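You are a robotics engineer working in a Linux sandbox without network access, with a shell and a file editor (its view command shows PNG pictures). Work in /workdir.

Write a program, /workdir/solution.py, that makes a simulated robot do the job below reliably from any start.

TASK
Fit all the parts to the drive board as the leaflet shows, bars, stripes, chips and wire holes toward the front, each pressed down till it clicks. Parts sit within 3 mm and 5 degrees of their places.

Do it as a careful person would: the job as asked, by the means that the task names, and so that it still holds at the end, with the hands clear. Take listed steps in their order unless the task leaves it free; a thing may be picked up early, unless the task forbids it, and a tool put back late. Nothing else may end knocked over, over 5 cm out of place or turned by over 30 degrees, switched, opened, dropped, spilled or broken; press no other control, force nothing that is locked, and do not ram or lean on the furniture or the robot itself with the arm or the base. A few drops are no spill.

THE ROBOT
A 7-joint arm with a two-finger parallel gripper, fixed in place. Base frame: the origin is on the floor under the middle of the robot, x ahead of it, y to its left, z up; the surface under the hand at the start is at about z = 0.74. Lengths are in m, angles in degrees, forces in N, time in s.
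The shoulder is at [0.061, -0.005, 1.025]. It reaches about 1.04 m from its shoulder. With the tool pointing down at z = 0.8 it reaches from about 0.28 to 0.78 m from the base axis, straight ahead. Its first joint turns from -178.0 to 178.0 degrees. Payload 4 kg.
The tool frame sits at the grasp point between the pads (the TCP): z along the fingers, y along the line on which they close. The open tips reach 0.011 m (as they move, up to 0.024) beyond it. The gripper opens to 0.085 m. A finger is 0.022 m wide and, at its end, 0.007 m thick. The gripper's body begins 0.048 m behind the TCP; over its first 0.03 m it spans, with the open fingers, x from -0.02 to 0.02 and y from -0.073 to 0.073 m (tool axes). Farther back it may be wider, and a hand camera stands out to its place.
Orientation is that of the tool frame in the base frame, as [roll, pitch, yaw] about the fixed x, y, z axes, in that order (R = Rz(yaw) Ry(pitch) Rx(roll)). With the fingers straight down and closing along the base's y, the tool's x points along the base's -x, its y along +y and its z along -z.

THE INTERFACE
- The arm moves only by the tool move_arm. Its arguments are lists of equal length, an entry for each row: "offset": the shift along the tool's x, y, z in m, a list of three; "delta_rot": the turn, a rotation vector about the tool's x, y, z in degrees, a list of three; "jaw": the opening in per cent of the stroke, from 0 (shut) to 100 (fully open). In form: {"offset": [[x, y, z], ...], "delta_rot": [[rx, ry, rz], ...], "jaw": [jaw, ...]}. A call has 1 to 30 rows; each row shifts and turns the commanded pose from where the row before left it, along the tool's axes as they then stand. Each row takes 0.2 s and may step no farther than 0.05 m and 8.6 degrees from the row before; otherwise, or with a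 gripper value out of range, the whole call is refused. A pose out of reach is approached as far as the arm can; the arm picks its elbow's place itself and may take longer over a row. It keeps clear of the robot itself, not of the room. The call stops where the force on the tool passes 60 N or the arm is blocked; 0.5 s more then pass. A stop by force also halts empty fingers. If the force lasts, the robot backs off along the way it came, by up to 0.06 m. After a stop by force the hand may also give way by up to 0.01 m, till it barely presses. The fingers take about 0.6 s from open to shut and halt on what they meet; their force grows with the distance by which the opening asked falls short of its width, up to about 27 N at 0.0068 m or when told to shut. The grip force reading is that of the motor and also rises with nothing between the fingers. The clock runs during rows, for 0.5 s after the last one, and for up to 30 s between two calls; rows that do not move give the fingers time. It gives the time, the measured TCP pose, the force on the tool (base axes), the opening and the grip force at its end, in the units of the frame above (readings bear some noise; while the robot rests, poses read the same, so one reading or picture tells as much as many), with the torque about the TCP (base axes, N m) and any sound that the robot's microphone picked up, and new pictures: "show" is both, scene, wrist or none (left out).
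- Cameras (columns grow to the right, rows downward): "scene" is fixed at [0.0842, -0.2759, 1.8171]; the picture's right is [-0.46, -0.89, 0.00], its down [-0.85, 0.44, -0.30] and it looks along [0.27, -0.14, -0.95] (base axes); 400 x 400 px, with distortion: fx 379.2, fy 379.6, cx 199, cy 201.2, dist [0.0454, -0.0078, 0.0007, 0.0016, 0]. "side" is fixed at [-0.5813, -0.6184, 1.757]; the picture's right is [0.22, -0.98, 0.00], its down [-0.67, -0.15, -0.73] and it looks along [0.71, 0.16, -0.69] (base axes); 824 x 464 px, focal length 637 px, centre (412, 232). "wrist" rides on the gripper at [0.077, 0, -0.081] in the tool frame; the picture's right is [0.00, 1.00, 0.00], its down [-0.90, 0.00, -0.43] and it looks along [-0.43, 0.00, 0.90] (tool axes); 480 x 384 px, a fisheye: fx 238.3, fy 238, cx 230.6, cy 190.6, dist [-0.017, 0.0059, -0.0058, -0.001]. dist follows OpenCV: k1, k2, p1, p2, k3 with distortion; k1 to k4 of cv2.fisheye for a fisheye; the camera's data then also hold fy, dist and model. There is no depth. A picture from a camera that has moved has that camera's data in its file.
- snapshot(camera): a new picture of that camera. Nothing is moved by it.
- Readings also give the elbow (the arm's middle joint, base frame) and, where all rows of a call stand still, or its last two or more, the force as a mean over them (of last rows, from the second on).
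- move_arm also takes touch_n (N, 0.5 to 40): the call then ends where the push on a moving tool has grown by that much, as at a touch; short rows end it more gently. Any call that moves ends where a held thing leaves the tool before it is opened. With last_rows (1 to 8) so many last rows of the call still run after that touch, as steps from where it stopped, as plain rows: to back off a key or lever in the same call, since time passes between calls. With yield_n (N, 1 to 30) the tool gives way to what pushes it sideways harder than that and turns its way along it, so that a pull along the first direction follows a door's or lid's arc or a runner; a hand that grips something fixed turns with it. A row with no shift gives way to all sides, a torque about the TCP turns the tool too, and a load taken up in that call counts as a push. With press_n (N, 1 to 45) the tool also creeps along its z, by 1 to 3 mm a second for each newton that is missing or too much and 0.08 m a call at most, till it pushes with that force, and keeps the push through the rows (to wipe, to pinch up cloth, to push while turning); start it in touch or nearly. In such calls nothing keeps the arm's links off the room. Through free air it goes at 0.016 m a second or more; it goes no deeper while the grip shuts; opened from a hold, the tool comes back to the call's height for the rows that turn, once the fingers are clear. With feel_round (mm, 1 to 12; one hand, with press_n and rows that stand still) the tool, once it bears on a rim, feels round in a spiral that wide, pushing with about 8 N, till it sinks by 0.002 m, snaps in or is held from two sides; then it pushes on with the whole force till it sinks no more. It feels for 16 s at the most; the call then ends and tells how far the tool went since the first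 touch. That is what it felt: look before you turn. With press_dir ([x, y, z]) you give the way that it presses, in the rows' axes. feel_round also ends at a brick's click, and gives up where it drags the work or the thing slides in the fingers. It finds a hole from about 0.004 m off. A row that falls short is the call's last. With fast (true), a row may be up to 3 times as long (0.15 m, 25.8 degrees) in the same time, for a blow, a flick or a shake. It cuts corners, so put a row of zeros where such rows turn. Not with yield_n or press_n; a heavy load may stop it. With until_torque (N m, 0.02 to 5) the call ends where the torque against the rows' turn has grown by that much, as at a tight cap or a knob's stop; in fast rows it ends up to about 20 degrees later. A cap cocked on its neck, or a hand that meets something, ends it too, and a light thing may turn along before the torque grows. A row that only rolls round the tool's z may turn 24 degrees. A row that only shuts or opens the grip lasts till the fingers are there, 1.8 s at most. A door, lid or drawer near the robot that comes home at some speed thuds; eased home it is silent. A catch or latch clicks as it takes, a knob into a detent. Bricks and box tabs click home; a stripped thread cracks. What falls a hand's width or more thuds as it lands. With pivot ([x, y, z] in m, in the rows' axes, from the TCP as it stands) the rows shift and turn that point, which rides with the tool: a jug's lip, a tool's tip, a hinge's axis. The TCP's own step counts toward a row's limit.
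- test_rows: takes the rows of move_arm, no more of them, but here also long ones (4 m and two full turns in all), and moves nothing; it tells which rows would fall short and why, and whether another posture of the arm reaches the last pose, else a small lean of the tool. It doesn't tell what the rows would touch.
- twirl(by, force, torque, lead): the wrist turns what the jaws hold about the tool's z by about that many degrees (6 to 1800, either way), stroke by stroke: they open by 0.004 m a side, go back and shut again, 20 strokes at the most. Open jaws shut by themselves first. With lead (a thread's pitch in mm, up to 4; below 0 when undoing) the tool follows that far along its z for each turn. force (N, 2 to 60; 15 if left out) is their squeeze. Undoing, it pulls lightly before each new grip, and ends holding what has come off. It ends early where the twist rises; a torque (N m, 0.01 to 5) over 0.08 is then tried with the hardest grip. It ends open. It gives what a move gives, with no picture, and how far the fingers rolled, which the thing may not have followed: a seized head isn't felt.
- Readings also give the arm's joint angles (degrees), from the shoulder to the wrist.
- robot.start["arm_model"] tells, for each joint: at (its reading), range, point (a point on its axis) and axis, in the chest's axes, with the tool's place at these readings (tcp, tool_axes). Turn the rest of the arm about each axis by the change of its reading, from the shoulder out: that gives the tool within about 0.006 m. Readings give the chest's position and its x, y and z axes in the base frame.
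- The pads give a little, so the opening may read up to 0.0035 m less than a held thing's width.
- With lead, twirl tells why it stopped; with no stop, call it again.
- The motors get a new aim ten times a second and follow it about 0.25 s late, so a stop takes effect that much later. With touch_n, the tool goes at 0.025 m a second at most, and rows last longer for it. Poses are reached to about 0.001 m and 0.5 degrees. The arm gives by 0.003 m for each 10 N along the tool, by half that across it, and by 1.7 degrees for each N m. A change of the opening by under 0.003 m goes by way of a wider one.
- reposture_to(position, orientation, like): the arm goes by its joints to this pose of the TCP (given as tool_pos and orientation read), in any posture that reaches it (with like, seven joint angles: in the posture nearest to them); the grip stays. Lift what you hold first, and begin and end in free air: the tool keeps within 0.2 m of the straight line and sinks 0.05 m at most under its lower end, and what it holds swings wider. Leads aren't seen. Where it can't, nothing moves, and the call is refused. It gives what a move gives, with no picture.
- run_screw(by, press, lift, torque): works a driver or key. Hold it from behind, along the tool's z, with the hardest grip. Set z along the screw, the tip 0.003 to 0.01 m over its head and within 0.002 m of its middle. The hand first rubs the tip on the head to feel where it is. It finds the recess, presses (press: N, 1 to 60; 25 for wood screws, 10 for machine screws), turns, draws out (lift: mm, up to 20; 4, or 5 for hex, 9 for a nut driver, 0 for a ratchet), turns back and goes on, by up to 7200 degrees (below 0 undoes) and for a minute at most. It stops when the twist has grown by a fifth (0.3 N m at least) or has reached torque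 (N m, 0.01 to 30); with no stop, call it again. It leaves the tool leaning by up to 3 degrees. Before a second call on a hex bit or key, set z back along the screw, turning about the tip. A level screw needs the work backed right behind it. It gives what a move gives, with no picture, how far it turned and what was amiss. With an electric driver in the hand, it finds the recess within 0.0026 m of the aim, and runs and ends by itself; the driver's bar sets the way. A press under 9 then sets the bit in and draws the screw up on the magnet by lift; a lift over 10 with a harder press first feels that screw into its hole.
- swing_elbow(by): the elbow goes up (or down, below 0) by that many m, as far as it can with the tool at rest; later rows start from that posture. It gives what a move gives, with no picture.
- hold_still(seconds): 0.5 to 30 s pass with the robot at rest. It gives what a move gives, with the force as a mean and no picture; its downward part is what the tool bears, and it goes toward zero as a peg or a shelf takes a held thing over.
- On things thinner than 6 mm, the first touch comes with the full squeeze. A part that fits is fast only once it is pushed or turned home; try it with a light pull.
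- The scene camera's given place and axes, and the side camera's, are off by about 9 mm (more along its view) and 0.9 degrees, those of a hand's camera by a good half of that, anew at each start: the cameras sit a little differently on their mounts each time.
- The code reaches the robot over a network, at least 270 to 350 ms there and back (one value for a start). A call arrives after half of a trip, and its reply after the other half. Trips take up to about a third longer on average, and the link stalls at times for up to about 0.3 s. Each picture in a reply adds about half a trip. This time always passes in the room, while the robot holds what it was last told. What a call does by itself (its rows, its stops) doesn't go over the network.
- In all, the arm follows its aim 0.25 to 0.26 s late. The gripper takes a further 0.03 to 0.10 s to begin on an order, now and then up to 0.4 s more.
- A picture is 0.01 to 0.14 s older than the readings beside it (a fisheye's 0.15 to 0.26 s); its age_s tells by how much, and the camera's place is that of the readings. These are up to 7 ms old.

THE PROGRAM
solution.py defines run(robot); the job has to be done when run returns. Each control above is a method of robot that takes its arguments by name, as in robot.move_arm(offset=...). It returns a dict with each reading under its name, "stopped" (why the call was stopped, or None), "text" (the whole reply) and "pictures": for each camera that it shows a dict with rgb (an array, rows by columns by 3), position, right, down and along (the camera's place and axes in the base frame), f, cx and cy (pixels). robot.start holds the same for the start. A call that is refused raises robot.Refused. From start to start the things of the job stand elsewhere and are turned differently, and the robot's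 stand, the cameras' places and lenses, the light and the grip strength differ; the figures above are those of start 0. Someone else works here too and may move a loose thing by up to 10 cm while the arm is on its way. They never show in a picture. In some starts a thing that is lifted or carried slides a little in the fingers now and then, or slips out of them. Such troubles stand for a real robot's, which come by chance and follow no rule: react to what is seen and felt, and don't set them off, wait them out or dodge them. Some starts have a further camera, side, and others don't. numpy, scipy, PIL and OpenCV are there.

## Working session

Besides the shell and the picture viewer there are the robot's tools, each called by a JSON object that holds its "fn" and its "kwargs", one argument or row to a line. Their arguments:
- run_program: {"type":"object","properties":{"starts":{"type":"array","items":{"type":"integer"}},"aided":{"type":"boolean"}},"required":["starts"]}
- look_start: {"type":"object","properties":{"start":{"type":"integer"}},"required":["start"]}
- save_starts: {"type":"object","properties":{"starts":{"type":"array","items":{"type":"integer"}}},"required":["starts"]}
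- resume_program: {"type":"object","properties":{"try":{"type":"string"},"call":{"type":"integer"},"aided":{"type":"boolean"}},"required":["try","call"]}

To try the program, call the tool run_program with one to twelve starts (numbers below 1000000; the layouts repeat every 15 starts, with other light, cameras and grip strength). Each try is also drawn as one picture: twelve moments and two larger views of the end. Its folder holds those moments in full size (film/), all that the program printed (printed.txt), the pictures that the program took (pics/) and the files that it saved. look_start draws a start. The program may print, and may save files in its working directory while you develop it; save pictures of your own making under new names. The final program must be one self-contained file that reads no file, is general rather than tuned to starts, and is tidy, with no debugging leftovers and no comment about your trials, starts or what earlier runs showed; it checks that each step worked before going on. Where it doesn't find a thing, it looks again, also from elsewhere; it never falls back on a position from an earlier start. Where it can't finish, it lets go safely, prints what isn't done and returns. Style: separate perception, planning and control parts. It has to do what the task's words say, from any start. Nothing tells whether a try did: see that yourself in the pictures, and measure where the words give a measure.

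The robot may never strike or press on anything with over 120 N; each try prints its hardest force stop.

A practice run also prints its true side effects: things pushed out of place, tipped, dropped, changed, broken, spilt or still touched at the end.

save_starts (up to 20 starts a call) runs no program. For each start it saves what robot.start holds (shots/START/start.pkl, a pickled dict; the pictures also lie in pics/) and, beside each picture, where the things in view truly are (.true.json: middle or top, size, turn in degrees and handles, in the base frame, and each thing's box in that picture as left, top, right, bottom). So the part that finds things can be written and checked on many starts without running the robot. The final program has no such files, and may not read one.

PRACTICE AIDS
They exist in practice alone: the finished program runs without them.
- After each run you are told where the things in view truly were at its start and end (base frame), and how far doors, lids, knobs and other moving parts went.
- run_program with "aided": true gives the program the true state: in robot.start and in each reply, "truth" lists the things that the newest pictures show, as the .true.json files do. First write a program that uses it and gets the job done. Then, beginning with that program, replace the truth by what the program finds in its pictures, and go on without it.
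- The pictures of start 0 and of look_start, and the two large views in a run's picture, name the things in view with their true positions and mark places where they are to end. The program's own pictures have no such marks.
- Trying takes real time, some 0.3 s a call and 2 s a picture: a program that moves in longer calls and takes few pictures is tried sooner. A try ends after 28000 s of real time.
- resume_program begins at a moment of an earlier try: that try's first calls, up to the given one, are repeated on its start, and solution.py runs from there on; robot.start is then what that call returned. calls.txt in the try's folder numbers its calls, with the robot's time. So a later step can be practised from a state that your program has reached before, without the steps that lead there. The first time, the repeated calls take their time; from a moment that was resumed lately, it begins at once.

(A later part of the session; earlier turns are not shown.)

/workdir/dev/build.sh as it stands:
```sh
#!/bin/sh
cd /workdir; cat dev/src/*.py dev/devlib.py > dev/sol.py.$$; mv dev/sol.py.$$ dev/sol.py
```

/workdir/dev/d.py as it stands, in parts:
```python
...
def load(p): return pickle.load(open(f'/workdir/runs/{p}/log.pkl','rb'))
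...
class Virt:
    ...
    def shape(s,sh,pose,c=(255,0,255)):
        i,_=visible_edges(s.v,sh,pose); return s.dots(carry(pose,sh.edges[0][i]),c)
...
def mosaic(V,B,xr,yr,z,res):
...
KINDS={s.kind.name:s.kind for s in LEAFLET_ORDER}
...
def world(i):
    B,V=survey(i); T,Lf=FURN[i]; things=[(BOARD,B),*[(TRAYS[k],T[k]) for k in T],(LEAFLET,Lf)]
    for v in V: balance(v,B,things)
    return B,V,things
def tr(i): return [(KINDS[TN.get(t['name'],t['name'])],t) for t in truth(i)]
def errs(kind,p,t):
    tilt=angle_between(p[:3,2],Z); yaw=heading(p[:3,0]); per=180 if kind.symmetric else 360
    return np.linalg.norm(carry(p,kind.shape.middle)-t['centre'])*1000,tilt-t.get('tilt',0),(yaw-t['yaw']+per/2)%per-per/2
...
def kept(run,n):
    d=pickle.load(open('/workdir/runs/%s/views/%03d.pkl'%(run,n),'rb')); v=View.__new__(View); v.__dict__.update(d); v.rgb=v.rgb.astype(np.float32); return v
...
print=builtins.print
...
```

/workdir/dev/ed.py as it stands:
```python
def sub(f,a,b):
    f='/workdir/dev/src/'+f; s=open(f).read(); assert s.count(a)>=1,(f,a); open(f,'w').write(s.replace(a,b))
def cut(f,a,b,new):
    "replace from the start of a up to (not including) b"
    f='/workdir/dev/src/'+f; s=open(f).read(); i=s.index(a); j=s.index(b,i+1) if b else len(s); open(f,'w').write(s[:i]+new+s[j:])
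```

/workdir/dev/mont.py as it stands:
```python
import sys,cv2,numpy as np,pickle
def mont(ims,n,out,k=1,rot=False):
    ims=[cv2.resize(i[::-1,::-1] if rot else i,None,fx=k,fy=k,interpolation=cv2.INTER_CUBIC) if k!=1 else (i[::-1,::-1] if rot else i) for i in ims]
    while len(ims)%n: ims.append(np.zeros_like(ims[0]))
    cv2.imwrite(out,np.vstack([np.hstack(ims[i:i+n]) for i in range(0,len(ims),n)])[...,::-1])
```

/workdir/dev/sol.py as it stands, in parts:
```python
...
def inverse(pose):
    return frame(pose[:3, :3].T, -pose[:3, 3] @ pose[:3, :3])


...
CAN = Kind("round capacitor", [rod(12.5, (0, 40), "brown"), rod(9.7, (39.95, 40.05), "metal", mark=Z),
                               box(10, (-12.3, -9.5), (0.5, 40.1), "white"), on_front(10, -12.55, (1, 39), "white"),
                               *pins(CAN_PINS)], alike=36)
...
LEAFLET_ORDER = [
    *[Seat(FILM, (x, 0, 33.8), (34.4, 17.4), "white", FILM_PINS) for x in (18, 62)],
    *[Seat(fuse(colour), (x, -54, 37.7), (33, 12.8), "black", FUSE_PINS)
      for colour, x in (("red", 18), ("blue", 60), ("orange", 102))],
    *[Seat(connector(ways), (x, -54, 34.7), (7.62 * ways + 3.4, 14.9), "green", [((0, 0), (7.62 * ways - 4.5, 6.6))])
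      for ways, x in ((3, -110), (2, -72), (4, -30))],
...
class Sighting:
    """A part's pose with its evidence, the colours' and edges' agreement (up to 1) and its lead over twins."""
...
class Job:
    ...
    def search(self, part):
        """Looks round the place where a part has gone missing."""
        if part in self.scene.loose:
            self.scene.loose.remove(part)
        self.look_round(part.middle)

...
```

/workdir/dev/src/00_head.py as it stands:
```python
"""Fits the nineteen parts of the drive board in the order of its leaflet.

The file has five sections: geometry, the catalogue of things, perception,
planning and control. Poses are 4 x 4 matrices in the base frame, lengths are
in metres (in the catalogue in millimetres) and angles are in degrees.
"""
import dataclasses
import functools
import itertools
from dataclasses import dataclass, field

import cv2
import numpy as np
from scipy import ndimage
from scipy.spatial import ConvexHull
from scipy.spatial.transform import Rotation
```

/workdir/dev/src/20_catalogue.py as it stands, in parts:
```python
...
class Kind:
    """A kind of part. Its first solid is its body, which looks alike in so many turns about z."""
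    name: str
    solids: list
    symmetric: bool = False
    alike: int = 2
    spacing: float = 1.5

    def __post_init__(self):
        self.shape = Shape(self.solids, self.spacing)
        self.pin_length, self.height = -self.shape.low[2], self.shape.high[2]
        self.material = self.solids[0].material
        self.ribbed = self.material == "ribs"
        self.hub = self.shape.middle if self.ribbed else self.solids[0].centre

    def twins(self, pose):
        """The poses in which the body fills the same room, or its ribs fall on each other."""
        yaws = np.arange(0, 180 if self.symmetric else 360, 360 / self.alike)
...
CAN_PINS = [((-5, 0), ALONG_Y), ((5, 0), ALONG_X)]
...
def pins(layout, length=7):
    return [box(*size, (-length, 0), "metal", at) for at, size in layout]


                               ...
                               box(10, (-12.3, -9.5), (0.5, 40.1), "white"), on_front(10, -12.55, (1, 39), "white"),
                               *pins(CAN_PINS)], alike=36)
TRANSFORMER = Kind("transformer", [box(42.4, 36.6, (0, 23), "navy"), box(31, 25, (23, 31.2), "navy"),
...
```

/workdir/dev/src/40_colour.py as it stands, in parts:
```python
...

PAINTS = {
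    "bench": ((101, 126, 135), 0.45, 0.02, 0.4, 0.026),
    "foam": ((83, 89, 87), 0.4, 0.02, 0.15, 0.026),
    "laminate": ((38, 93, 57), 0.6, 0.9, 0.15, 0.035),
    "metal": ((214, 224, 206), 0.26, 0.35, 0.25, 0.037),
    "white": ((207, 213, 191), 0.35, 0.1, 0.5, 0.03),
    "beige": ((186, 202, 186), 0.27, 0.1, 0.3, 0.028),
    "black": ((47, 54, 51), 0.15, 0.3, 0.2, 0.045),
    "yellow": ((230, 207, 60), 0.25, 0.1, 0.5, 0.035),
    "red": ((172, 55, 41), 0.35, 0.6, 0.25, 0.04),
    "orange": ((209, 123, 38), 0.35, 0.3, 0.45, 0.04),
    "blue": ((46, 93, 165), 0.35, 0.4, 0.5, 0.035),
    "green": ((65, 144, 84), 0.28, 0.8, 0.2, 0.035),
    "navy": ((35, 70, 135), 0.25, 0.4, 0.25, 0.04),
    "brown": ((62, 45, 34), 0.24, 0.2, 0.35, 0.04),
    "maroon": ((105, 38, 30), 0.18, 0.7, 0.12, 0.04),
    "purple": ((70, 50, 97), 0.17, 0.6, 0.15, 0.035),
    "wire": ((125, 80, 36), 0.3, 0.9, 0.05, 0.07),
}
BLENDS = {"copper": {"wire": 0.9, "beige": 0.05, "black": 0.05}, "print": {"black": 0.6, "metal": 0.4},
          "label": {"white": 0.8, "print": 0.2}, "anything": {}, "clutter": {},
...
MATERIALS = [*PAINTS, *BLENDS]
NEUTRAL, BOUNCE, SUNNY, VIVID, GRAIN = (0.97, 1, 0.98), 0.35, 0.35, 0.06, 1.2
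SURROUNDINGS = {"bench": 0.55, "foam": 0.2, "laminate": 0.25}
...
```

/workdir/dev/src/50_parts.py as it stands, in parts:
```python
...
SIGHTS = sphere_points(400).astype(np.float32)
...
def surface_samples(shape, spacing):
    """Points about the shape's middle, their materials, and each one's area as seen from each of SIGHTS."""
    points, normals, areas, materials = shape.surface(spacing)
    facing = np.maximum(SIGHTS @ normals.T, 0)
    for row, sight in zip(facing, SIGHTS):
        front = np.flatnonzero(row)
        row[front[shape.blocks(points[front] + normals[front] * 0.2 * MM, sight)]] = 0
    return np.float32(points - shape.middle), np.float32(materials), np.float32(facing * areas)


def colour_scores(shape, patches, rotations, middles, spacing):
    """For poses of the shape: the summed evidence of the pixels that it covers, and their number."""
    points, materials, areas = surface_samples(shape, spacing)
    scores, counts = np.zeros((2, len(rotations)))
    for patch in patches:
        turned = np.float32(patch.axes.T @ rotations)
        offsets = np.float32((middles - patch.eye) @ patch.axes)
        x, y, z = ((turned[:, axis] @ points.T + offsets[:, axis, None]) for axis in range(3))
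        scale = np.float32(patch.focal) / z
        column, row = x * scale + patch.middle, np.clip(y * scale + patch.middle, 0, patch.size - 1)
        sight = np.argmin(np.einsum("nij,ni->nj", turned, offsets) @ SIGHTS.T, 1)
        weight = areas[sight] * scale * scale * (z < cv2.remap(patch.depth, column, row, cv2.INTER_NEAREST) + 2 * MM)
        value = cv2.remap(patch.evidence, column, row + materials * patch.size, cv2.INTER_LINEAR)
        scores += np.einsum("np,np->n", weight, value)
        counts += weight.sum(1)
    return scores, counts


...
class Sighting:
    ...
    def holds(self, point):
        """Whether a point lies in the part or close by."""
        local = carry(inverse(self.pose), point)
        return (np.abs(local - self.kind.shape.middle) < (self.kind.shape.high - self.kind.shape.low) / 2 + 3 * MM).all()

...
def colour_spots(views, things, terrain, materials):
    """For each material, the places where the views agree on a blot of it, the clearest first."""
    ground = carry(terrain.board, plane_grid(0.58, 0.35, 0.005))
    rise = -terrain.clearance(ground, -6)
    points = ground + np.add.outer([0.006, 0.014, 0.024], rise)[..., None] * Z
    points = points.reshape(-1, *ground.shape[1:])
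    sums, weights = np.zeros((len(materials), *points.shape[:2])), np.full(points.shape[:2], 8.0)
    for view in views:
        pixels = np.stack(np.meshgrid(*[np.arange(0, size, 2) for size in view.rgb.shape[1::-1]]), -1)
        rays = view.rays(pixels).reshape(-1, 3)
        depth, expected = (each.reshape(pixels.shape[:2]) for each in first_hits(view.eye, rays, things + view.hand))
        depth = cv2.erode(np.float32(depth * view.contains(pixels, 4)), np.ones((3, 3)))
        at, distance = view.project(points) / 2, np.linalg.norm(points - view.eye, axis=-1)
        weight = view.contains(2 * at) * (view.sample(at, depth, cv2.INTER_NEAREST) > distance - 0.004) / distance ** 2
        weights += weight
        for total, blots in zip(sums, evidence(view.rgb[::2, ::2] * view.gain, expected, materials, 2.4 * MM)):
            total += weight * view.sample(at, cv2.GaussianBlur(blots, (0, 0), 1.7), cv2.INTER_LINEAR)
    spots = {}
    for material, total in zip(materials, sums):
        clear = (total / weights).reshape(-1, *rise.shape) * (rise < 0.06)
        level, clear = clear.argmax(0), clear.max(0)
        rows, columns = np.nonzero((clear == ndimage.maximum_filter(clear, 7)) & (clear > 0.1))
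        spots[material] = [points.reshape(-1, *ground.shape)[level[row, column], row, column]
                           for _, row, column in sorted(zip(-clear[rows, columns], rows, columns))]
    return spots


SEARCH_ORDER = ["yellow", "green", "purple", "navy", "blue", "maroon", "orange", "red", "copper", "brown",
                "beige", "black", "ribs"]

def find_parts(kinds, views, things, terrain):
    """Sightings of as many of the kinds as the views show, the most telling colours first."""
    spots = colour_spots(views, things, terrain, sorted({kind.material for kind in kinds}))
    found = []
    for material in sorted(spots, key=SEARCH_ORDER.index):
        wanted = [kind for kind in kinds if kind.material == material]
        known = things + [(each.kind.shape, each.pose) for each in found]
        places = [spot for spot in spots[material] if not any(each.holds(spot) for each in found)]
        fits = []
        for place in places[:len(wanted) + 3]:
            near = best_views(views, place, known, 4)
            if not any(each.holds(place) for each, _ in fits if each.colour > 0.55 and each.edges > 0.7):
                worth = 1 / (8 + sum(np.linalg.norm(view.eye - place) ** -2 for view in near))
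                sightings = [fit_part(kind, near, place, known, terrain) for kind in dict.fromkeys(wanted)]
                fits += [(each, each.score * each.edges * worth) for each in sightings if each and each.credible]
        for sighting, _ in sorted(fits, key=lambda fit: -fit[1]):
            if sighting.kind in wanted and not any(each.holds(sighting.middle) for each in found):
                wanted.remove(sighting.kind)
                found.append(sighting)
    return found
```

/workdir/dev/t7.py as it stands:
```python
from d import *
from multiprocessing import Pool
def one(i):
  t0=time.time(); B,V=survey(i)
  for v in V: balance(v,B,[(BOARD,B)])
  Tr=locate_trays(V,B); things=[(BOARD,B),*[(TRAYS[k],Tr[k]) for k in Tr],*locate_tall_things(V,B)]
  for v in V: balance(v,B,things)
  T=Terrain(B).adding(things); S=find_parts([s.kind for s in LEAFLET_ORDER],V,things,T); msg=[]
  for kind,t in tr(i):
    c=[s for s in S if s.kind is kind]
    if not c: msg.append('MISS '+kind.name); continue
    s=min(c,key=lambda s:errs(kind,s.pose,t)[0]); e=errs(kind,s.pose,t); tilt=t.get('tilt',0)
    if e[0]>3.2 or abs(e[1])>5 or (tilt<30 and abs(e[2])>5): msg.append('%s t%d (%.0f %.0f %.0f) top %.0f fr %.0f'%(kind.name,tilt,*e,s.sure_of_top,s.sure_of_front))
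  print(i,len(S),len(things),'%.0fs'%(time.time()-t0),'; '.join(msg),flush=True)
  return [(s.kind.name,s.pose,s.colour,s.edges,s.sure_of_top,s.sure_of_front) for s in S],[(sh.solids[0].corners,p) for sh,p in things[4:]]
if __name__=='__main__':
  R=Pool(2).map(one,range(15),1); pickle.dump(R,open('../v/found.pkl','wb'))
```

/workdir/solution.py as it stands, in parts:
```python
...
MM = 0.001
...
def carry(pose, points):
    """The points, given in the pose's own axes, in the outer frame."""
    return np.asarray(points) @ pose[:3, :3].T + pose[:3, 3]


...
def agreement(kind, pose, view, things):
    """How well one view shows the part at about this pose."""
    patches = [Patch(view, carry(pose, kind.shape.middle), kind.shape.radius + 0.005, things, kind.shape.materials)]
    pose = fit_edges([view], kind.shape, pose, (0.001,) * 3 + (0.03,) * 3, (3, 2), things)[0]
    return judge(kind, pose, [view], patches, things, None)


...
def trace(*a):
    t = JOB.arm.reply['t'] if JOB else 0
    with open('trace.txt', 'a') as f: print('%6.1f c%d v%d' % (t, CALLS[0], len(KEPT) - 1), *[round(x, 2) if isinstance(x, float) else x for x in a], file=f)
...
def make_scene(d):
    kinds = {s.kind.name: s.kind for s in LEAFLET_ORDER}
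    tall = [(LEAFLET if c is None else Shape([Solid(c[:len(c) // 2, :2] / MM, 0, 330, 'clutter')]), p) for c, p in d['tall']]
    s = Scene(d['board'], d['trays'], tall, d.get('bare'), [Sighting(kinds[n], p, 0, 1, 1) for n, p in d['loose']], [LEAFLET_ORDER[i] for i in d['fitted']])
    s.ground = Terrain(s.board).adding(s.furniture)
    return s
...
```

```bash
cd /workdir/dev && export OMP_NUM_THREADS=1 OPENBLAS_NUM_THREADS=1 && cp -r src /tmp/src_ctx6 && cp ../v/found.pkl ../v/found_old.pkl && python3 - <<'E'
from ed import *
cut('40_colour.py','PAINTS = {','BLENDS =','''PAINTS = {
    "bench": ((101, 126, 135), 0.45, 0.02, 0.3, 0.022),
    "foam": ((86, 92, 89), 0.4, 0.02, 0.12, 0.022),
    "laminate": ((40, 97, 59), 0.6, 0.9, 0.1, 0.025),
    "metal": ((206, 216, 198), 0.3, 0.5, 0.1, 0.028),
    "white": ((209, 214, 191), 0.33, 0.1, 0.25, 0.022),
    "beige": ((193, 202, 185), 0.3, 0.2, 0.2, 0.022),
    "black": ((52, 55, 50), 0.16, 0.2, 0.2, 0.026),
    "yellow": ((227, 203, 62), 0.23, 0.5, 0.1, 0.022),
    "red": ((180, 58, 44), 0.27, 0.5, 0.24, 0.025),
    "orange": ((207, 121, 42), 0.25, 0.5, 0.15, 0.025),
    "blue": ((53, 100, 170), 0.25, 0.55, 0.25, 0.022),
    "green": ((80, 151, 93), 0.24, 0.3, 0.12, 0.026),
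    "navy": ((42, 72, 128), 0.35, 0.35, 0.12, 0.022),
    "brown": ((67, 50, 38), 0.25, 0.2, 0.38, 0.022),
    "maroon": ((98, 39, 32), 0.25, 0.5, 0.08, 0.04),
    "purple": ((71, 53, 95), 0.19, 0.5, 0.1, 0.022),
    "wire": ((123, 81, 37), 0.33, 0.9, 0.04, 0.07),
}
''')
sub('40_colour.py','0.35, 0.35, 0.06, 1.2','0.35, 0.25, 0.11, 1.5')
sub('50_parts.py','''def colour_scores(shape, patches, rotations, middles, spacing):
    """For poses of the shape: the summed evidence of the pixels that it covers, and their number."""
    points, materials, areas = surface_samples(shape, spacing)
''','''def colour_scores(shape, patches, rotations, middles, spacing):
    """For poses of the shape: the summed evidence of the pixels that it covers, and their number."""
    if len(rotations) > 500:
        halves = zip(np.array_split(rotations, 2), np.array_split(middles, 2))
        return np.hstack([colour_scores(shape, patches, *half, spacing) for half in halves])
    points, materials, areas = surface_samples(shape, spacing)
''')
sub('50_parts.py','''    return np.float32(points - shape.middle), np.float32(materials), np.float32(facing * areas)''','''    return np.float32(points - shape.middle), np.float32(materials), np.uint8(facing * 255), np.float32(areas / 255)''')
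sub('50_parts.py','''    points, materials, areas = surface_samples(shape, spacing)
''','''    points, materials, facing, areas = surface_samples(shape, spacing)
''')
sub('50_parts.py','weight = areas[sight] * scale','weight = facing[sight] * areas * scale')
sub('50_parts.py','''"""Points about the shape's middle, their materials, and each one's area as seen from each of SIGHTS."""''','''"""Points about the shape's middle, their materials, how squarely each of SIGHTS sees them, and their areas."""''')
E
cat m1.py; sed -i 's/^import cv2$/import cv2/' src/00_head.py; time python3 t7.py 2>&1 | tail -20 | cut -c1-260
```

```text
from d import *
import resource, tracemalloc
def rss(): return resource.getrusage(resource.RUSAGE_SELF).ru_maxrss/1024
print('import',rss())
run='014_start8'
S=pickle.load(open(f'/workdir/runs/{run}/state00.pkl','rb'))
n=[l for l in open(f'/workdir/runs/{run}/trace.txt') if 'parts' in l][0]; print(n)
V=[kept(run,i) for i in range(15)]
for v in V[:5]: v.pose=v.given@S['mount']
print('views',rss(),cur())
t=time.process_time(); sc=Scene(S['board']); print('scene',rss(),cur(),time.process_time()-t)
t=time.process_time(); sc.map_furniture(V); print('furn',rss(),cur(),time.process_time()-t)
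t=time.process_time(); kinds=[s.kind for s in LEAFLET_ORDER]
sp=colour_spots(V,sc.things(),sc.terrain(),sorted({k.material for k in kinds})); print('spots',rss(),cur(),time.process_time()-t)
t=time.process_time(); f=find_parts(kinds,V,sc.things(),sc.terrain()); print('find',len(f),rss(),cur(),time.process_time()-t)
sc.loose=f; kin=Kinematics(S['start'])
for seat in LEAFLET_ORDER:
    p=[x for x in sc.loose if x.kind is seat.kind][0]
    t=time.process_time(); Planner(sc,kin,p,seat).best(); print(seat.kind.name,'%.0f %.0f %.1f'%(rss(),cur(),time.process_time()-t))
1 19 7 56s film capacitor t90 (7 0 1) top 135 fr inf; 4-way connector t21 (9 139 180) top 181 fr 299
0 19 7 56s film capacitor t0 (8 180 -1) top 1149 fr inf
3 19 6 44s 
2 19 6 46s 
4 19 6 47s 
5 19 7 53s 
6 19 6 50s 
7 19 6 50s 3-way connector t0 (1 0 179) top 1265 fr 35
8 19 7 44s round capacitor t0 (1 0 50) top 5962 fr 34
9 19 6 50s 
10 18 7 46s round capacitor t0 (382 90 99) top 1444 fr 114
11 19 7 48s red card t0 (2 0 -180) top 3842 fr 112; round capacitor t0 (1 0 7) top 6075 fr 487
12 18 5 41s round capacitor t0 (602 114 3) top 73 fr 23
13 19 6 49s 
14 18 6 48s 
real	6m16.885s
user	12m3.593s
sys	0m0.739s
```

```bash
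cd /workdir/dev && cat > t10.py <<'E'
from d import *
import collections
for f in sys.argv[1:]:
  R=pickle.load(open('../v/%s.pkl'%f,'rb')); print(f)
  cols=collections.defaultdict(list)
  for i in range(15):
    S=[Sighting(KINDS[x[0]],x[1],0,x[2],x[3],False,x[4],x[5]) for x in R[i][0]]; msg=[]
    for s in S: cols[s.kind.name].append((s.colour,s.edges))
    want=collections.Counter(s.kind.name for s in LEAFLET_ORDER)-collections.Counter(s.kind.name for s in S)
    for kind,t in tr(i):
        c=[s for s in S if s.kind is kind]
        if not c: continue
        s=min(c,key=lambda s:errs(kind,s.pose,t)[0]); e=errs(kind,s.pose,t); tilt=t.get('tilt',0)
        if e[0]>3.2 or abs(e[1])>5 or (tilt<30 and abs(e[2])>5): msg.append('%s t%d (%.0f %.0f %.0f)'%(kind.name,tilt,*e))
    print(i,list(want),'; '.join(msg))
  for k,x in cols.items(): x=np.array(x); print('%-16s col min %.2f med %.2f  edge min %.2f med %.2f'%(k,x[:,0].min(),np.median(x[:,0]),x[:,1].min(),np.median(x[:,1])))
E
python3 t10.py found_old found 2>&1 | tail -70 | cut -c1-200
```

```text
found_old
0 [] film capacitor t0 (8 180 -1)
1 [] film capacitor t90 (7 0 1); 4-way connector t21 (9 139 180)
2 [] 
3 [] 
4 [] 
5 [] 
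6 [] 
7 [] 
8 [] round capacitor t0 (1 0 17)
9 [] 
10 ['round capacitor'] film capacitor t66 (8 48 -0); round capacitor t0 (382 90 99)
11 [] 
12 ['round capacitor'] 
13 [] 
14 [] 
film capacitor   col min 0.60 med 0.75  edge min 0.61 med 0.75
4-way connector  col min 0.65 med 0.72  edge min 0.63 med 0.80
3-way connector  col min 0.56 med 0.69  edge min 0.64 med 0.77
2-way connector  col min 0.50 med 0.69  edge min 0.68 med 0.75
purple card      col min 0.50 med 0.60  edge min 0.59 med 0.71
transformer      col min 0.48 med 0.62  edge min 0.58 med 0.81
blue fuse        col min 0.63 med 0.76  edge min 0.81 med 0.84
red card         col min 0.33 med 0.42  edge min 0.62 med 0.73
orange fuse      col min 0.51 med 0.72  edge min 0.66 med 0.80
red fuse         col min 0.58 med 0.71  edge min 0.67 med 0.82
ring inductor    col min 0.37 med 0.45  edge min 0.59 med 0.71
round capacitor  col min 0.27 med 0.50  edge min 0.58 med 0.70
power module     col min 0.46 med 0.73  edge min 0.65 med 0.84
relay            col min 0.38 med 0.48  edge min 0.57 med 0.69
heat sink        col min 0.31 med 0.50  edge min 0.43 med 0.69
found
0 [] film capacitor t0 (8 180 -1)
1 [] film capacitor t90 (7 0 1); 4-way connector t21 (9 139 180)
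2 [] 
3 [] 
4 [] 
5 [] 
6 [] 
7 [] 3-way connector t0 (1 0 179)
8 [] round capacitor t0 (1 0 50)
9 [] 
10 ['round capacitor'] round capacitor t0 (382 90 99)
11 [] red card t0 (2 0 -180); round capacitor t0 (1 0 7)
12 ['round capacitor'] round capacitor t0 (602 114 3)
13 [] 
14 ['round capacitor'] 
film capacitor   col min 0.61 med 0.76  edge min 0.66 med 0.75
4-way connector  col min 0.56 med 0.70  edge min 0.63 med 0.79
3-way connector  col min 0.49 med 0.64  edge min 0.64 med 0.77
2-way connector  col min 0.49 med 0.61  edge min 0.67 med 0.75
purple card      col min 0.55 med 0.63  edge min 0.62 med 0.72
transformer      col min 0.56 med 0.66  edge min 0.65 med 0.84
blue fuse        col min 0.66 med 0.73  edge min 0.80 med 0.84
red card         col min 0.34 med 0.41  edge min 0.61 med 0.71
orange fuse      col min 0.54 med 0.71  edge min 0.67 med 0.80
red fuse         col min 0.64 med 0.71  edge min 0.67 med 0.82
ring inductor    col min 0.32 med 0.42  edge min 0.58 med 0.71
round capacitor  col min 0.21 med 0.49  edge min 0.35 med 0.69
power module     col min 0.57 med 0.72  edge min 0.65 med 0.84
relay            col min 0.18 med 0.36  edge min 0.57 med 0.71
heat sink        col min 0.26 med 0.51  edge min 0.42 med 0.69
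```

```bash
cd /workdir/dev && grep -n "def paint_density" -A32 ../runs/014_start8/solution.py | cut -c1-170; cat > t11.py <<'E'
from d import *
import collections, re, sol
def cases():
    out=[]
    for run in ('014_start8','014_start9','014_start11','014_start0'):
        S=pickle.load(open(f'/workdir/runs/{run}/state00.pkl','rb')); base=make_scene(S)
        L=[l for l in open(f'/workdir/runs/{run}/trace.txt') if ' see ' in l]
        for l in L:
            m=re.match(r'\s*\S+ c\d+ v(\d+) see (.*?) (\d) at \[(.*?)\].*col (\S+) edge (\S+)',l)
            if not m: continue
            n=int(m[1]); name=m[2]
            if float(m[6])<0.55: continue
            try: v=kept(run,n); sc=kept(run,n+1).scene
            except Exception: continue
            at=carry(sc['board'],np.array(m[4].split(),float)*MM)
            if sc['load']: sc=v.scene
            c=[(a,b) for a,b in sc['loose'] if a==name and np.linalg.norm(carry(b,KINDS[a].shape.middle)-at)<0.002]
            if not c: continue
            th=base.furniture+[(LEAFLET_ORDER[i].kind.shape,sc['board']@LEAFLET_ORDER[i].pose) for i in sc['fitted']]+[(KINDS[a].shape,b) for a,b in sc['loose'] if b is not c[0][1]]
            out.append((run,n,name,c[0][1],th,v))
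    return out
if __name__=='__main__':
  C=cases(); print(len(C))
  res=collections.defaultdict(list)
  for run,n,name,pose,th,v in C:
    a=agreement(KINDS[name],pose,v,th); res[name].append((a.colour,a.edges))
  for k,x in res.items(): x=np.array(x); print('%-16s n %2d col'%(k,len(x)),np.percentile(x[:,0],[0,10,50]).round(2),'edge',np.percentile(x[:,1],[0,10,50]).round(2))
E
OMP_NUM_THREADS=1 python3 t11.py 2>&1 | tail -20 | cut -c1-200
```

```text
789:def paint_density(colour, shade, glare, mirror, tolerance):
790-    light, shine, tint = np.meshgrid(np.geomspace(shade, 1, 30), np.r_[0, np.geomspace(25, 200, 30)],
791-                                     np.linspace(0.2, 1, 6) * mirror)
792-    weights = np.where(shine > 0, glare / 30, 1 - glare) * np.where(light > 0.75, 1, 0.4 * light / 0.75)
793-    sources = ((light, colour), (shine * light, NEUTRAL), (tint, PAINTS["bench"][0]))
794-    rgb = np.minimum(sum(np.multiply.outer(share, tinge) ** 2.2 for share, tinge in sources) ** (1 / 2.2), 270)
795-    counts = np.bincount(tone_bin(rgb).ravel(), weights.ravel() / weights.sum(), np.prod(TONE_BINS))
796-    spread = np.array([0.1, tolerance, tolerance]) / TONE_STEP
797-    return sum(share * ndimage.gaussian_filter(counts.reshape(TONE_BINS), width * spread).ravel()
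798-               for share, width in ((0.88, 1), (0.12, 2.5)))
799-
800-
801-@functools.lru_cache
802-def densities():
803-    """For each tone and material, how much likelier the tone is than on an unknown thing."""
804-    table = {name: paint_density(*paint) * 20000 for name, paint in PAINTS.items()}
805-    for name, shares in BLENDS.items():
806-        table[name] = sum(share * table[paint] for paint, share in shares.items())
807-    table["anything"] = np.mean([table[name] for name in PAINTS if name not in ("bench", "foam")], 0) + 1
808-    table["ribs"] = table["mirror"]
809-    table["clutter"] = np.max([table[name] for name in PAINTS], 0)
810-    return np.stack([table[name] for name in MATERIALS], 1).astype(np.float32)
811-
812-
813-def first_hits(eye, rays, things):
814-    """For each ray, the distance to the bench or the nearest (shape, pose) and the material there."""
815-    depth = (BENCH - eye[2]) / np.minimum(rays[:, 2], -1e-3)
816-    material = np.full(len(rays), MATERIALS.index("bench"))
817-    for shape, pose in things:
818-        centre = carry(pose, shape.middle) - eye
819-        near = np.flatnonzero(centre @ centre - np.maximum(rays @ centre, 0) ** 2 < shape.radius ** 2)
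820-        if len(near):
821-            distance, solid, _ = shape.cast(carry(inverse(pose), eye), rays[near] @ pose[:3, :3])
435
film capacitor   n 38 col [0.59 0.71 0.85] edge [0.54 0.65 0.75]
red fuse         n 22 col [0.46 0.63 0.79] edge [0.61 0.72 0.82]
blue fuse        n 31 col [0.51 0.64 0.76] edge [0.63 0.68 0.8 ]
orange fuse      n 32 col [0.47 0.66 0.78] edge [0.71 0.73 0.82]
3-way connector  n 17 col [0.5  0.58 0.71] edge [0.53 0.57 0.74]
2-way connector  n 16 col [0.59 0.61 0.7 ] edge [0.65 0.65 0.71]
4-way connector  n 13 col [0.43 0.59 0.73] edge [0.54 0.64 0.75]
relay            n 52 col [0.21 0.37 0.58] edge [0.58 0.64 0.69]
red card         n 51 col [0.06 0.11 0.27] edge [0.56 0.64 0.79]
purple card      n 17 col [0.21 0.31 0.59] edge [0.52 0.57 0.68]
ring inductor    n 14 col [0.32 0.35 0.43] edge [0.58 0.6  0.68]
power module     n 14 col [0.65 0.66 0.78] edge [0.78 0.8  0.85]
heat sink        n 26 col [0.28 0.45 0.57] edge [0.6  0.65 0.72]
round capacitor  n 76 col [0.19 0.38 0.56] edge [0.5  0.59 0.68]
transformer      n 16 col [0.5  0.61 0.69] edge [0.73 0.76 0.82]
```

```bash
cd /workdir/dev && cat > t12.py <<'E'
from d import *
R=pickle.load(open('../v/found.pkl','rb')); Ro=pickle.load(open('../v/found_old.pkl','rb')); ims=[]
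for i in (10,12,14):
    B,V,things=world(i)
    for kind,t in tr(i):
        if kind is CAN: print(i,'truth',carry(inverse(B),t['centre'])/MM,t.get('tilt'))
    for RR in (R,Ro): print([( (carry(inverse(B),carry(x[1],CAN.shape.middle))/MM).round(),round(x[2],2),round(x[3],2)) for x in RR[i][0] if x[0]==CAN.name])
    im=mosaic(V,B,(-600,600),(-360,360),20,1.2); ims.append(np.uint8(np.clip(im,0,255)))
mont(ims,1,'/workdir/v/a.png')
E
OMP_NUM_THREADS=1 python3 t12.py 2>&1 | tail -20 | cut -c1-250
```

```text
10 truth [-404.072   91.578   24.   ] 0
[(array([-24., 130.,  12.]), np.float64(0.74), np.float64(0.6))]
[(array([-24., 129.,  12.]), np.float64(0.76), np.float64(0.58))]
12 truth [-426.223  137.29    24.   ] 0
[(array([ -90., -362.,   20.]), np.float64(0.34), np.float64(0.35))]
[(array([-427.,  136.,   24.]), np.float64(0.4), np.float64(0.7))]
14 truth [-172.04   -18.738   24.   ] 0
[(array([-173.,  -20.,   24.]), np.float64(0.51), np.float64(0.7))]
[(array([-173.,  -20.,   24.]), np.float64(0.5), np.float64(0.7)), (array([ 339., -157.,   24.]), np.float64(0.32), np.float64(0.75))]
```

View /workdir/v/a.png

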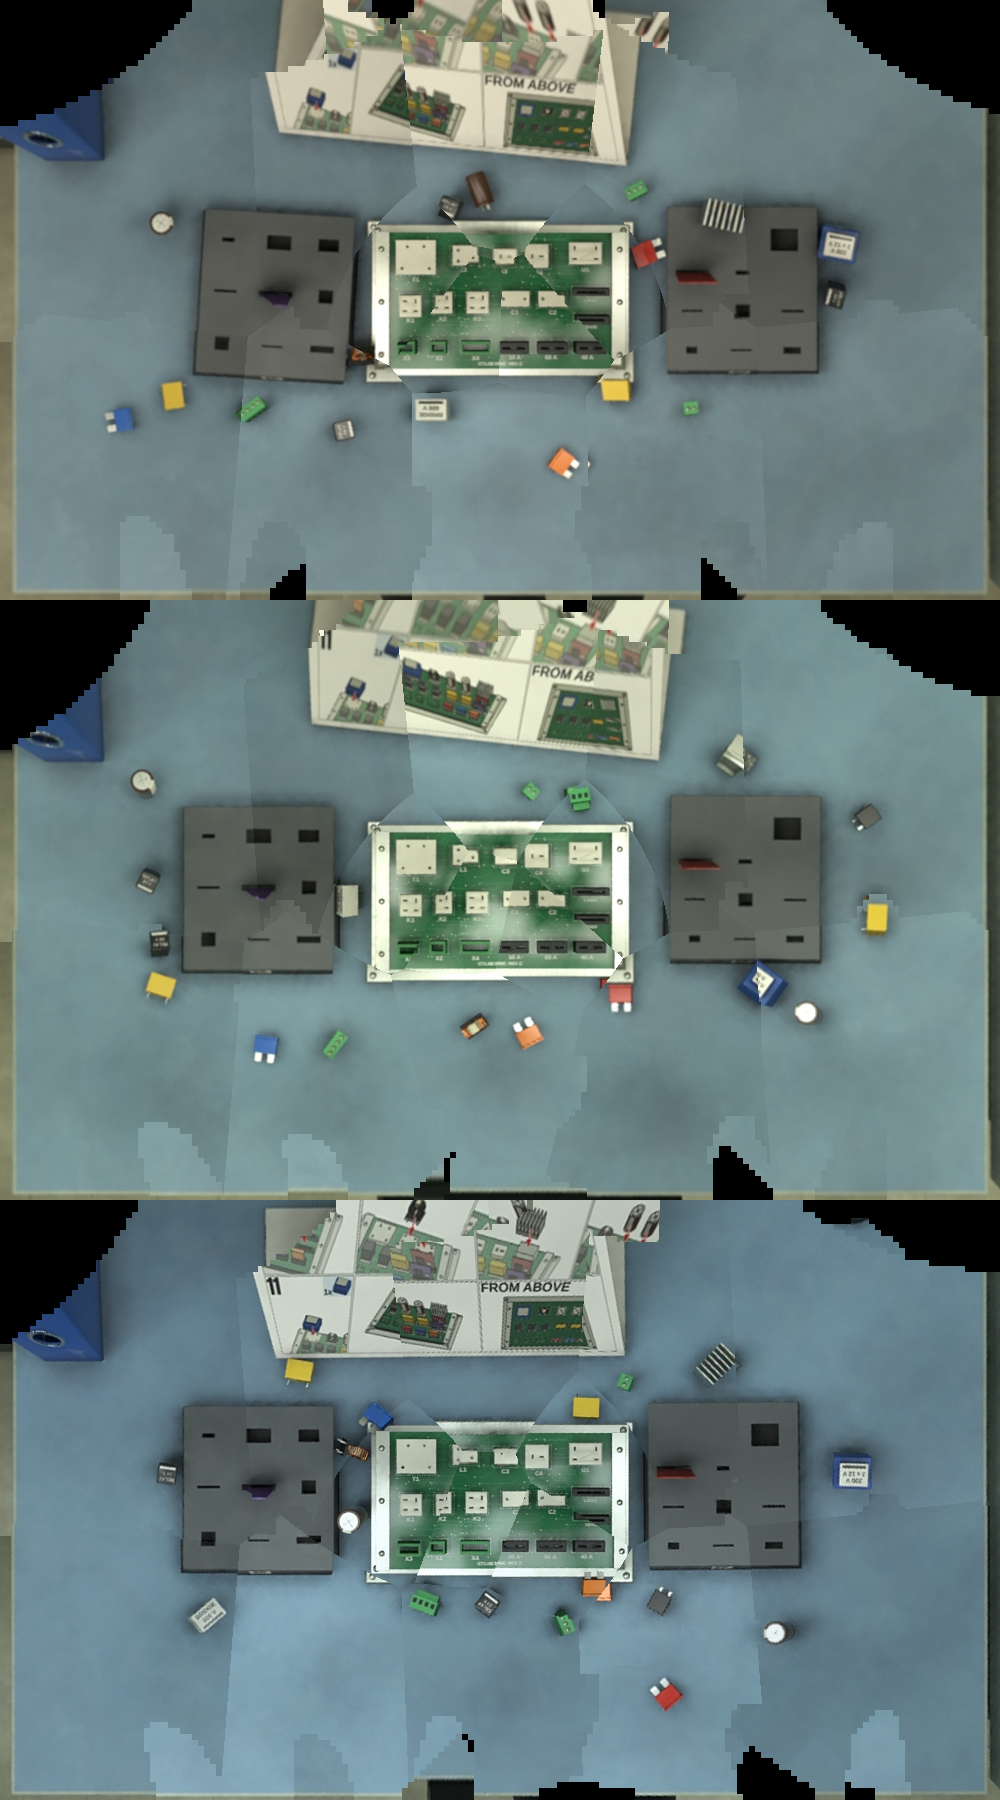

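```bash
cd /workdir/dev && python3 - <<'E'
from ed import *
sub('20_catalogue.py','''    spacing: float = 1.5

    def __post_init__''','''    spacing: float = 1.5
    lid: str = None

    def __post_init__''')
sub('20_catalogue.py','''*pins(CAN_PINS)], alike=36)''','''*pins(CAN_PINS)], alike=36, lid="metal")''')
sub('50_parts.py','''    points = ground + np.add.outer([0.006, 0.014, 0.024], rise)[..., None] * Z
''','''    points = ground + np.add.outer([0.006, 0.014, 0.024, 0.042], rise)[..., None] * Z
''')
sub('50_parts.py','''        level, clear = clear.argmax(0), clear.max(0)
''','''        clear[3] *= material == CAN.lid
        level, clear = np.minimum(clear.argmax(0), 2), clear.max(0)
''')
sub('50_parts.py','''"copper", "brown",
                "beige", "black", "ribs"]''','''"copper", "beige",
                "brown", "black", "ribs"]''')
sub('50_parts.py','''    spots = colour_spots(views, things, terrain, sorted({kind.material for kind in kinds}))
    found = []
    for material in sorted(spots, key=SEARCH_ORDER.index):
        wanted = [kind for kind in kinds if kind.material == material]
        known = things + [(each.kind.shape, each.pose) for each in found]
        places = [spot for spot in spots[material] if not any(each.holds(spot) for each in found)]
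        fits = []
        for place in places[:len(wanted) + 3]:
''','''    spots = colour_spots(views, things, terrain, sorted({each for kind in kinds for each in (kind.material, kind.lid) if each}))
    found = []
    for material in sorted({kind.material for kind in kinds}, key=SEARCH_ORDER.index):
        wanted = [kind for kind in kinds if kind.material == material]
        known = things + [(each.kind.shape, each.pose) for each in found]
        places, fits = [], []
        for colour in filter(None, (material, wanted[0].lid)):
            places += [spot for spot in spots[colour] if not any(each.holds(spot) for each in found)][:len(wanted) + 3]
        for place in places:
''')
E
cd ../runs; cat 014_start*/replies.txt 013_start*/replies.txt | python3 -c "
import sys,re,collections
C=collections.Counter()
for l in sys.stdin:
    for p in l.strip().split(' | ')[1:]:
        k=p.split(':')[0]
        if k in ('t','tool_pos','orientation','force','wrist_torque','grip_width','gripper_force','joint angles','mean force'): continue
        C[re.sub(r'-?\d+(\.\d+)?','#',p)[:230]]+=1
    m=re.search(r'\} (.*?) \|',l)
    if m and not m[1].startswith('t:'): C['FIRST '+re.sub(r'-?\d+(\.\d+)?','#',m[1])[:230]]+=1
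    if 'REFUSED' in l: C[re.sub(r'-?\d+(\.\d+)?','#',l.strip())[:230]]+=1
D=collections.Counter()
for k,n in C.items(): D[re.sub(r'(#, )+#','#..',k)]+=n
for k,n in D.most_common(60): print(n,k)
"
```

```text
790 stops so far: #
542 elbow: [#..]
542 chest position: [#..]
542 chest axes: [[#..], [#..], [#..]]
518 joints allow a turn about the tool's z of: [#..]
119 stopped in row #: the force on the tool changed by as much as was asked; the commanded pose now lies on the row's line, as far along as the tool got
83 the tool went since the first touch: [#..]
77 stopped in row #: it sank and bears again, or is held from two sides; the commanded pose is now the measured one
71 heard: snap
49 out of reach, approached as far as the arm can: row #
3 out of reach, approached as far as the arm can: row # (row #: joint # at its end (# is at the shoulder); short by # m and # degrees)
1 stopped in row #: the held thing left the tool; the commanded pose is now the measured one
1 stopped: the arm was blocked (hand on something outside); the commanded pose is now the measured one
1 heard: pop
```

```bash
cd /workdir/runs; grep -h "out of reach" 014_start*/replies.txt | cut -c1-420 | awk 'NR%6==1' | head -9; grep -h -A1 "joint . at its end" 014_start*/replies.txt | grep -v test_rows | cut -c1-520 | head; grep -h "held thing left\|was blocked" 014_start*/replies.txt 013*/replies.txt | cut -c1-520; grep -h "joints allow" 013_start1/replies.txt | head -2 | grep -o "joints allow[^|]*"; grep -c "out of reach" 014_start*/replies.txt
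```

```text
253 swing_elbow {'by': 0.3} t: 491.0 | tool_pos: [0.386, -0.3274, 0.8475] | orientation: [179.6, -60.0, -115.8] | force: [0.8, 0.8, 0.1] | wrist_torque: [0.0, 0.02, 0.0] | grip_width: 0.0852 | gripper_force: 0.0 | joint angles: [-7.1, 50.9, 6.1, 105.6, 61.1, 64.7, -153.0] | out of reach, approached as far as the arm can: row 1
1 swing_elbow {'by': 0.3} t: 4.5 | tool_pos: [0.5358, 0.0162, 0.9998] | orientation: [-180.0, 0.0, -180.0] | force: [0.1, 0.3, -0.9] | wrist_torque: [0.01, 0.02, 0.0] | grip_width: 0.085 | gripper_force: 0.1 | joint angles: [-7.3, 25.7, -14.0, 82.8, 6.3, 72.2, 172.7] | out of reach, approached as far as the arm can: row 1
1208 swing_elbow {'by': 0.3} t: 2377.3 | tool_pos: [0.6573, -0.1684, 0.8222] | orientation: [-179.5, 10.0, 134.6] | force: [-0.1, 0.2, 0.9] | wrist_torque: [-0.01, -0.01, -0.02] | grip_width: 0.0849 | gripper_force: 0.0 | joint angles: [-22.6, 50.3, -18.6, 74.9, 26.3, 50.9, 130.2] | out of reach, approached as far as the arm can: row 1
1394 swing_elbow {'by': 0.3} t: 2653.4 | tool_pos: [0.3598, -0.0248, 0.8736] | orientation: [179.7, 20.1, -113.8] | force: [0.3, 0.6, 0.0] | wrist_torque: [0.03, -0.01, -0.02] | grip_width: 0.085 | gripper_force: 0.2 | joint angles: [-63.7, 92.6, -125.3, 130.1, 69.0, 97.9, 175.4] | out of reach, approached as far as the arm can: row 1
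261 swing_elbow {'by': 0.3} t: 494.6 | tool_pos: [0.3584, -0.3683, 0.7811] | orientation: [-179.0, -58.6, -155.5] | force: [0.8, -0.2, 0.0] | wrist_torque: [-0.02, 0.03, 0.01] | grip_width: 0.0287 | gripper_force: 23.9 | joint angles: [-16.0, 68.9, 18.8, 72.1, 27.5, 80.5, -140.5] | out of reach, approached as far as the arm can: row 1 | stops so far: 1
--
84 move_arm {'offset': 27, 'delta_rot': 27, 'jaw': 27} t: 163.4 | tool_pos: [0.0703, -0.6679, 0.8202] | orientation: [-179.8, 29.8, -159.9] | force: [0.3, 0.9, -0.1] | wrist_torque: [0.0, -0.02, -0.03] | grip_width: 0.0438 | gripper_force: 0.1 | joint angles: [-100.6, 84.0, 5.9, 2.2, -32.6, 108.0, -64.3] | out of reach, approached as far as the arm can: row 26 (row 26: joint 4 at its end (1 is at the shoulder); short by 0.006 m and 0.0 degrees)
85 move_arm {'offset': 1, 'delta_rot': 1, 'jaw': 1} t: 164.6 | tool_pos: [0.0706, -0.667, 0.8108] | orientation: [-179.9, 29.9, -159.9] | force: [0.1, 0.8, -0.7] | wrist_torque: [0.0, -0.03, -0.01] | grip_width: 0.0438 | gripper_force: 0.1 | joint angles: [-100.4, 82.8, 6.0, 6.8, -32.2, 105.3, -62.5]
--
194 move_arm {'offset': 6, 'delta_rot': 6, 'jaw': 6} t: 385.1 | tool_pos: [0.5318, 0.0218, 0.797] | orientation: [-179.8, -49.4, 0.1] | force: [0.2, 0.1, 0.1] | wrist_torque: [0.0, 0.01, 0.02] | grip_width: 0.0398 | gripper_force: 0.0 | joint angles: [7.0, 48.6, 3.1, 145.8, -2.3, -63.7, -3.9] | out of reach, approached as far as the arm can: row 1 (row 1: joint 4 at its end (1 is at the shoulder); short by 0.005 m and 0.0 degrees)
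195 move_arm {'offset': 3, 'delta_rot': 3, 'jaw': 3} t: 387.0 | tool_pos: [0.5318, 0.0218, 0.797] | orientation: [-179.8, -49.4, 0.1] | force: [0.0, 0.0, 0.0] | mean force: [-0.01, 0.11, 0.11] | wrist_torque: [0.02, -0.03, -0.03] | grip_width: 0.0852 | gripper_force: 0.0 | joint angles: [7.0, 48.6, 3.1, 145.8, -2.3, -63.7, -3.9]
208 move_arm {'offset': 8, 'delta_rot': 8, 'jaw': 8} t: 392.8 | tool_pos: [0.5318, 0.0218, 0.797] | orientation: [-179.8, -49.4, 0.1] | force: [0.5, 0.0, -0.3] | wrist_torque: [0.01, 0.02, -0.02] | grip_width: 0.0852 | gripper_force: 0.0 | joint angles: [7.0, 48.6, 3.1, 145.8, -2.3, -63.7, -3.9] | out of reach, approached as far as the arm can: row 1 (row 1: joint 4 at its end (1 is at the shoulder); short by 0.018 m and 0.0 degrees)
209 reposture_to {'position': [0.5562966826993674, 0.2316333368497135, 1.01], 'orientation': [179.9999999998961, -29.999999999969994, -4.401607615374418], 'like': [35.435462599997464, 19.462875272489413, 0.0, 97.70067666318033, 28.28542994776103, 42.527105798788455, -57.47966822522855]} t: 395.8 | tool_pos: [0.5551, 0.053, 0.8024] | orientation: [-169.4, -37.9, -20.6] | force: [-3.0, -2.3, 4.5] | wrist_torque: [-0.28, 0.06, -0.19] | grip_width: 0.0852 | gripper_force: 0.5 | joint angles: [17.0, 38.6, 6.9, 133.5, -1
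134 move_arm {'offset': 29, 'delta_rot': 29, 'jaw': 29} t: 270.6 | tool_pos: [0.3721, -0.3393, 0.8292] | orientation: [137.4, -17.2, -6.7] | force: [1.7, 1.7, 0.3] | wrist_torque: [-0.09, 0.17, -0.18] | grip_width: 0.0 | gripper_force: 20.4 | joint angles: [6.7, 44.7, 44.4, 136.3, -22.9, -20.0, 30.8] | stopped in row 13: the held thing left the tool; the commanded pose is now the measured one
209 reposture_to {'position': [0.5562966826993674, 0.2316333368497135, 1.01], 'orientation': [179.9999999998961, -29.999999999969994, -4.401607615374418], 'like': [35.435462599997464, 19.462875272489413, 0.0, 97.70067666318033, 28.28542994776103, 42.527105798788455, -57.47966822522855]} t: 395.8 | tool_pos: [0.5551, 0.053, 0.8024] | orientation: [-169.4, -37.9, -20.6] | force: [-3.0, -2.3, 4.5] | wrist_torque: [-0.28, 0.06, -0.19] | grip_width: 0.0852 | gripper_force: 0.5 | joint angles: [17.0, 38.6, 6.9, 133.5, -1
joints allow a turn about the tool's z of: [240.0, -190.0] 
joints allow a turn about the tool's z of: [240.0, -190.0] 
014_start0/replies.txt:6
014_start1/replies.txt:0
014_start10/replies.txt:2
014_start11/replies.txt:6
014_start2/replies.txt:0
014_start3/replies.txt:0
014_start4/replies.txt:0
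014_start5/replies.txt:0
014_start6/replies.txt:0
014_start7/replies.txt:0
014_start8/replies.txt:7
014_start9/replies.txt:7
```

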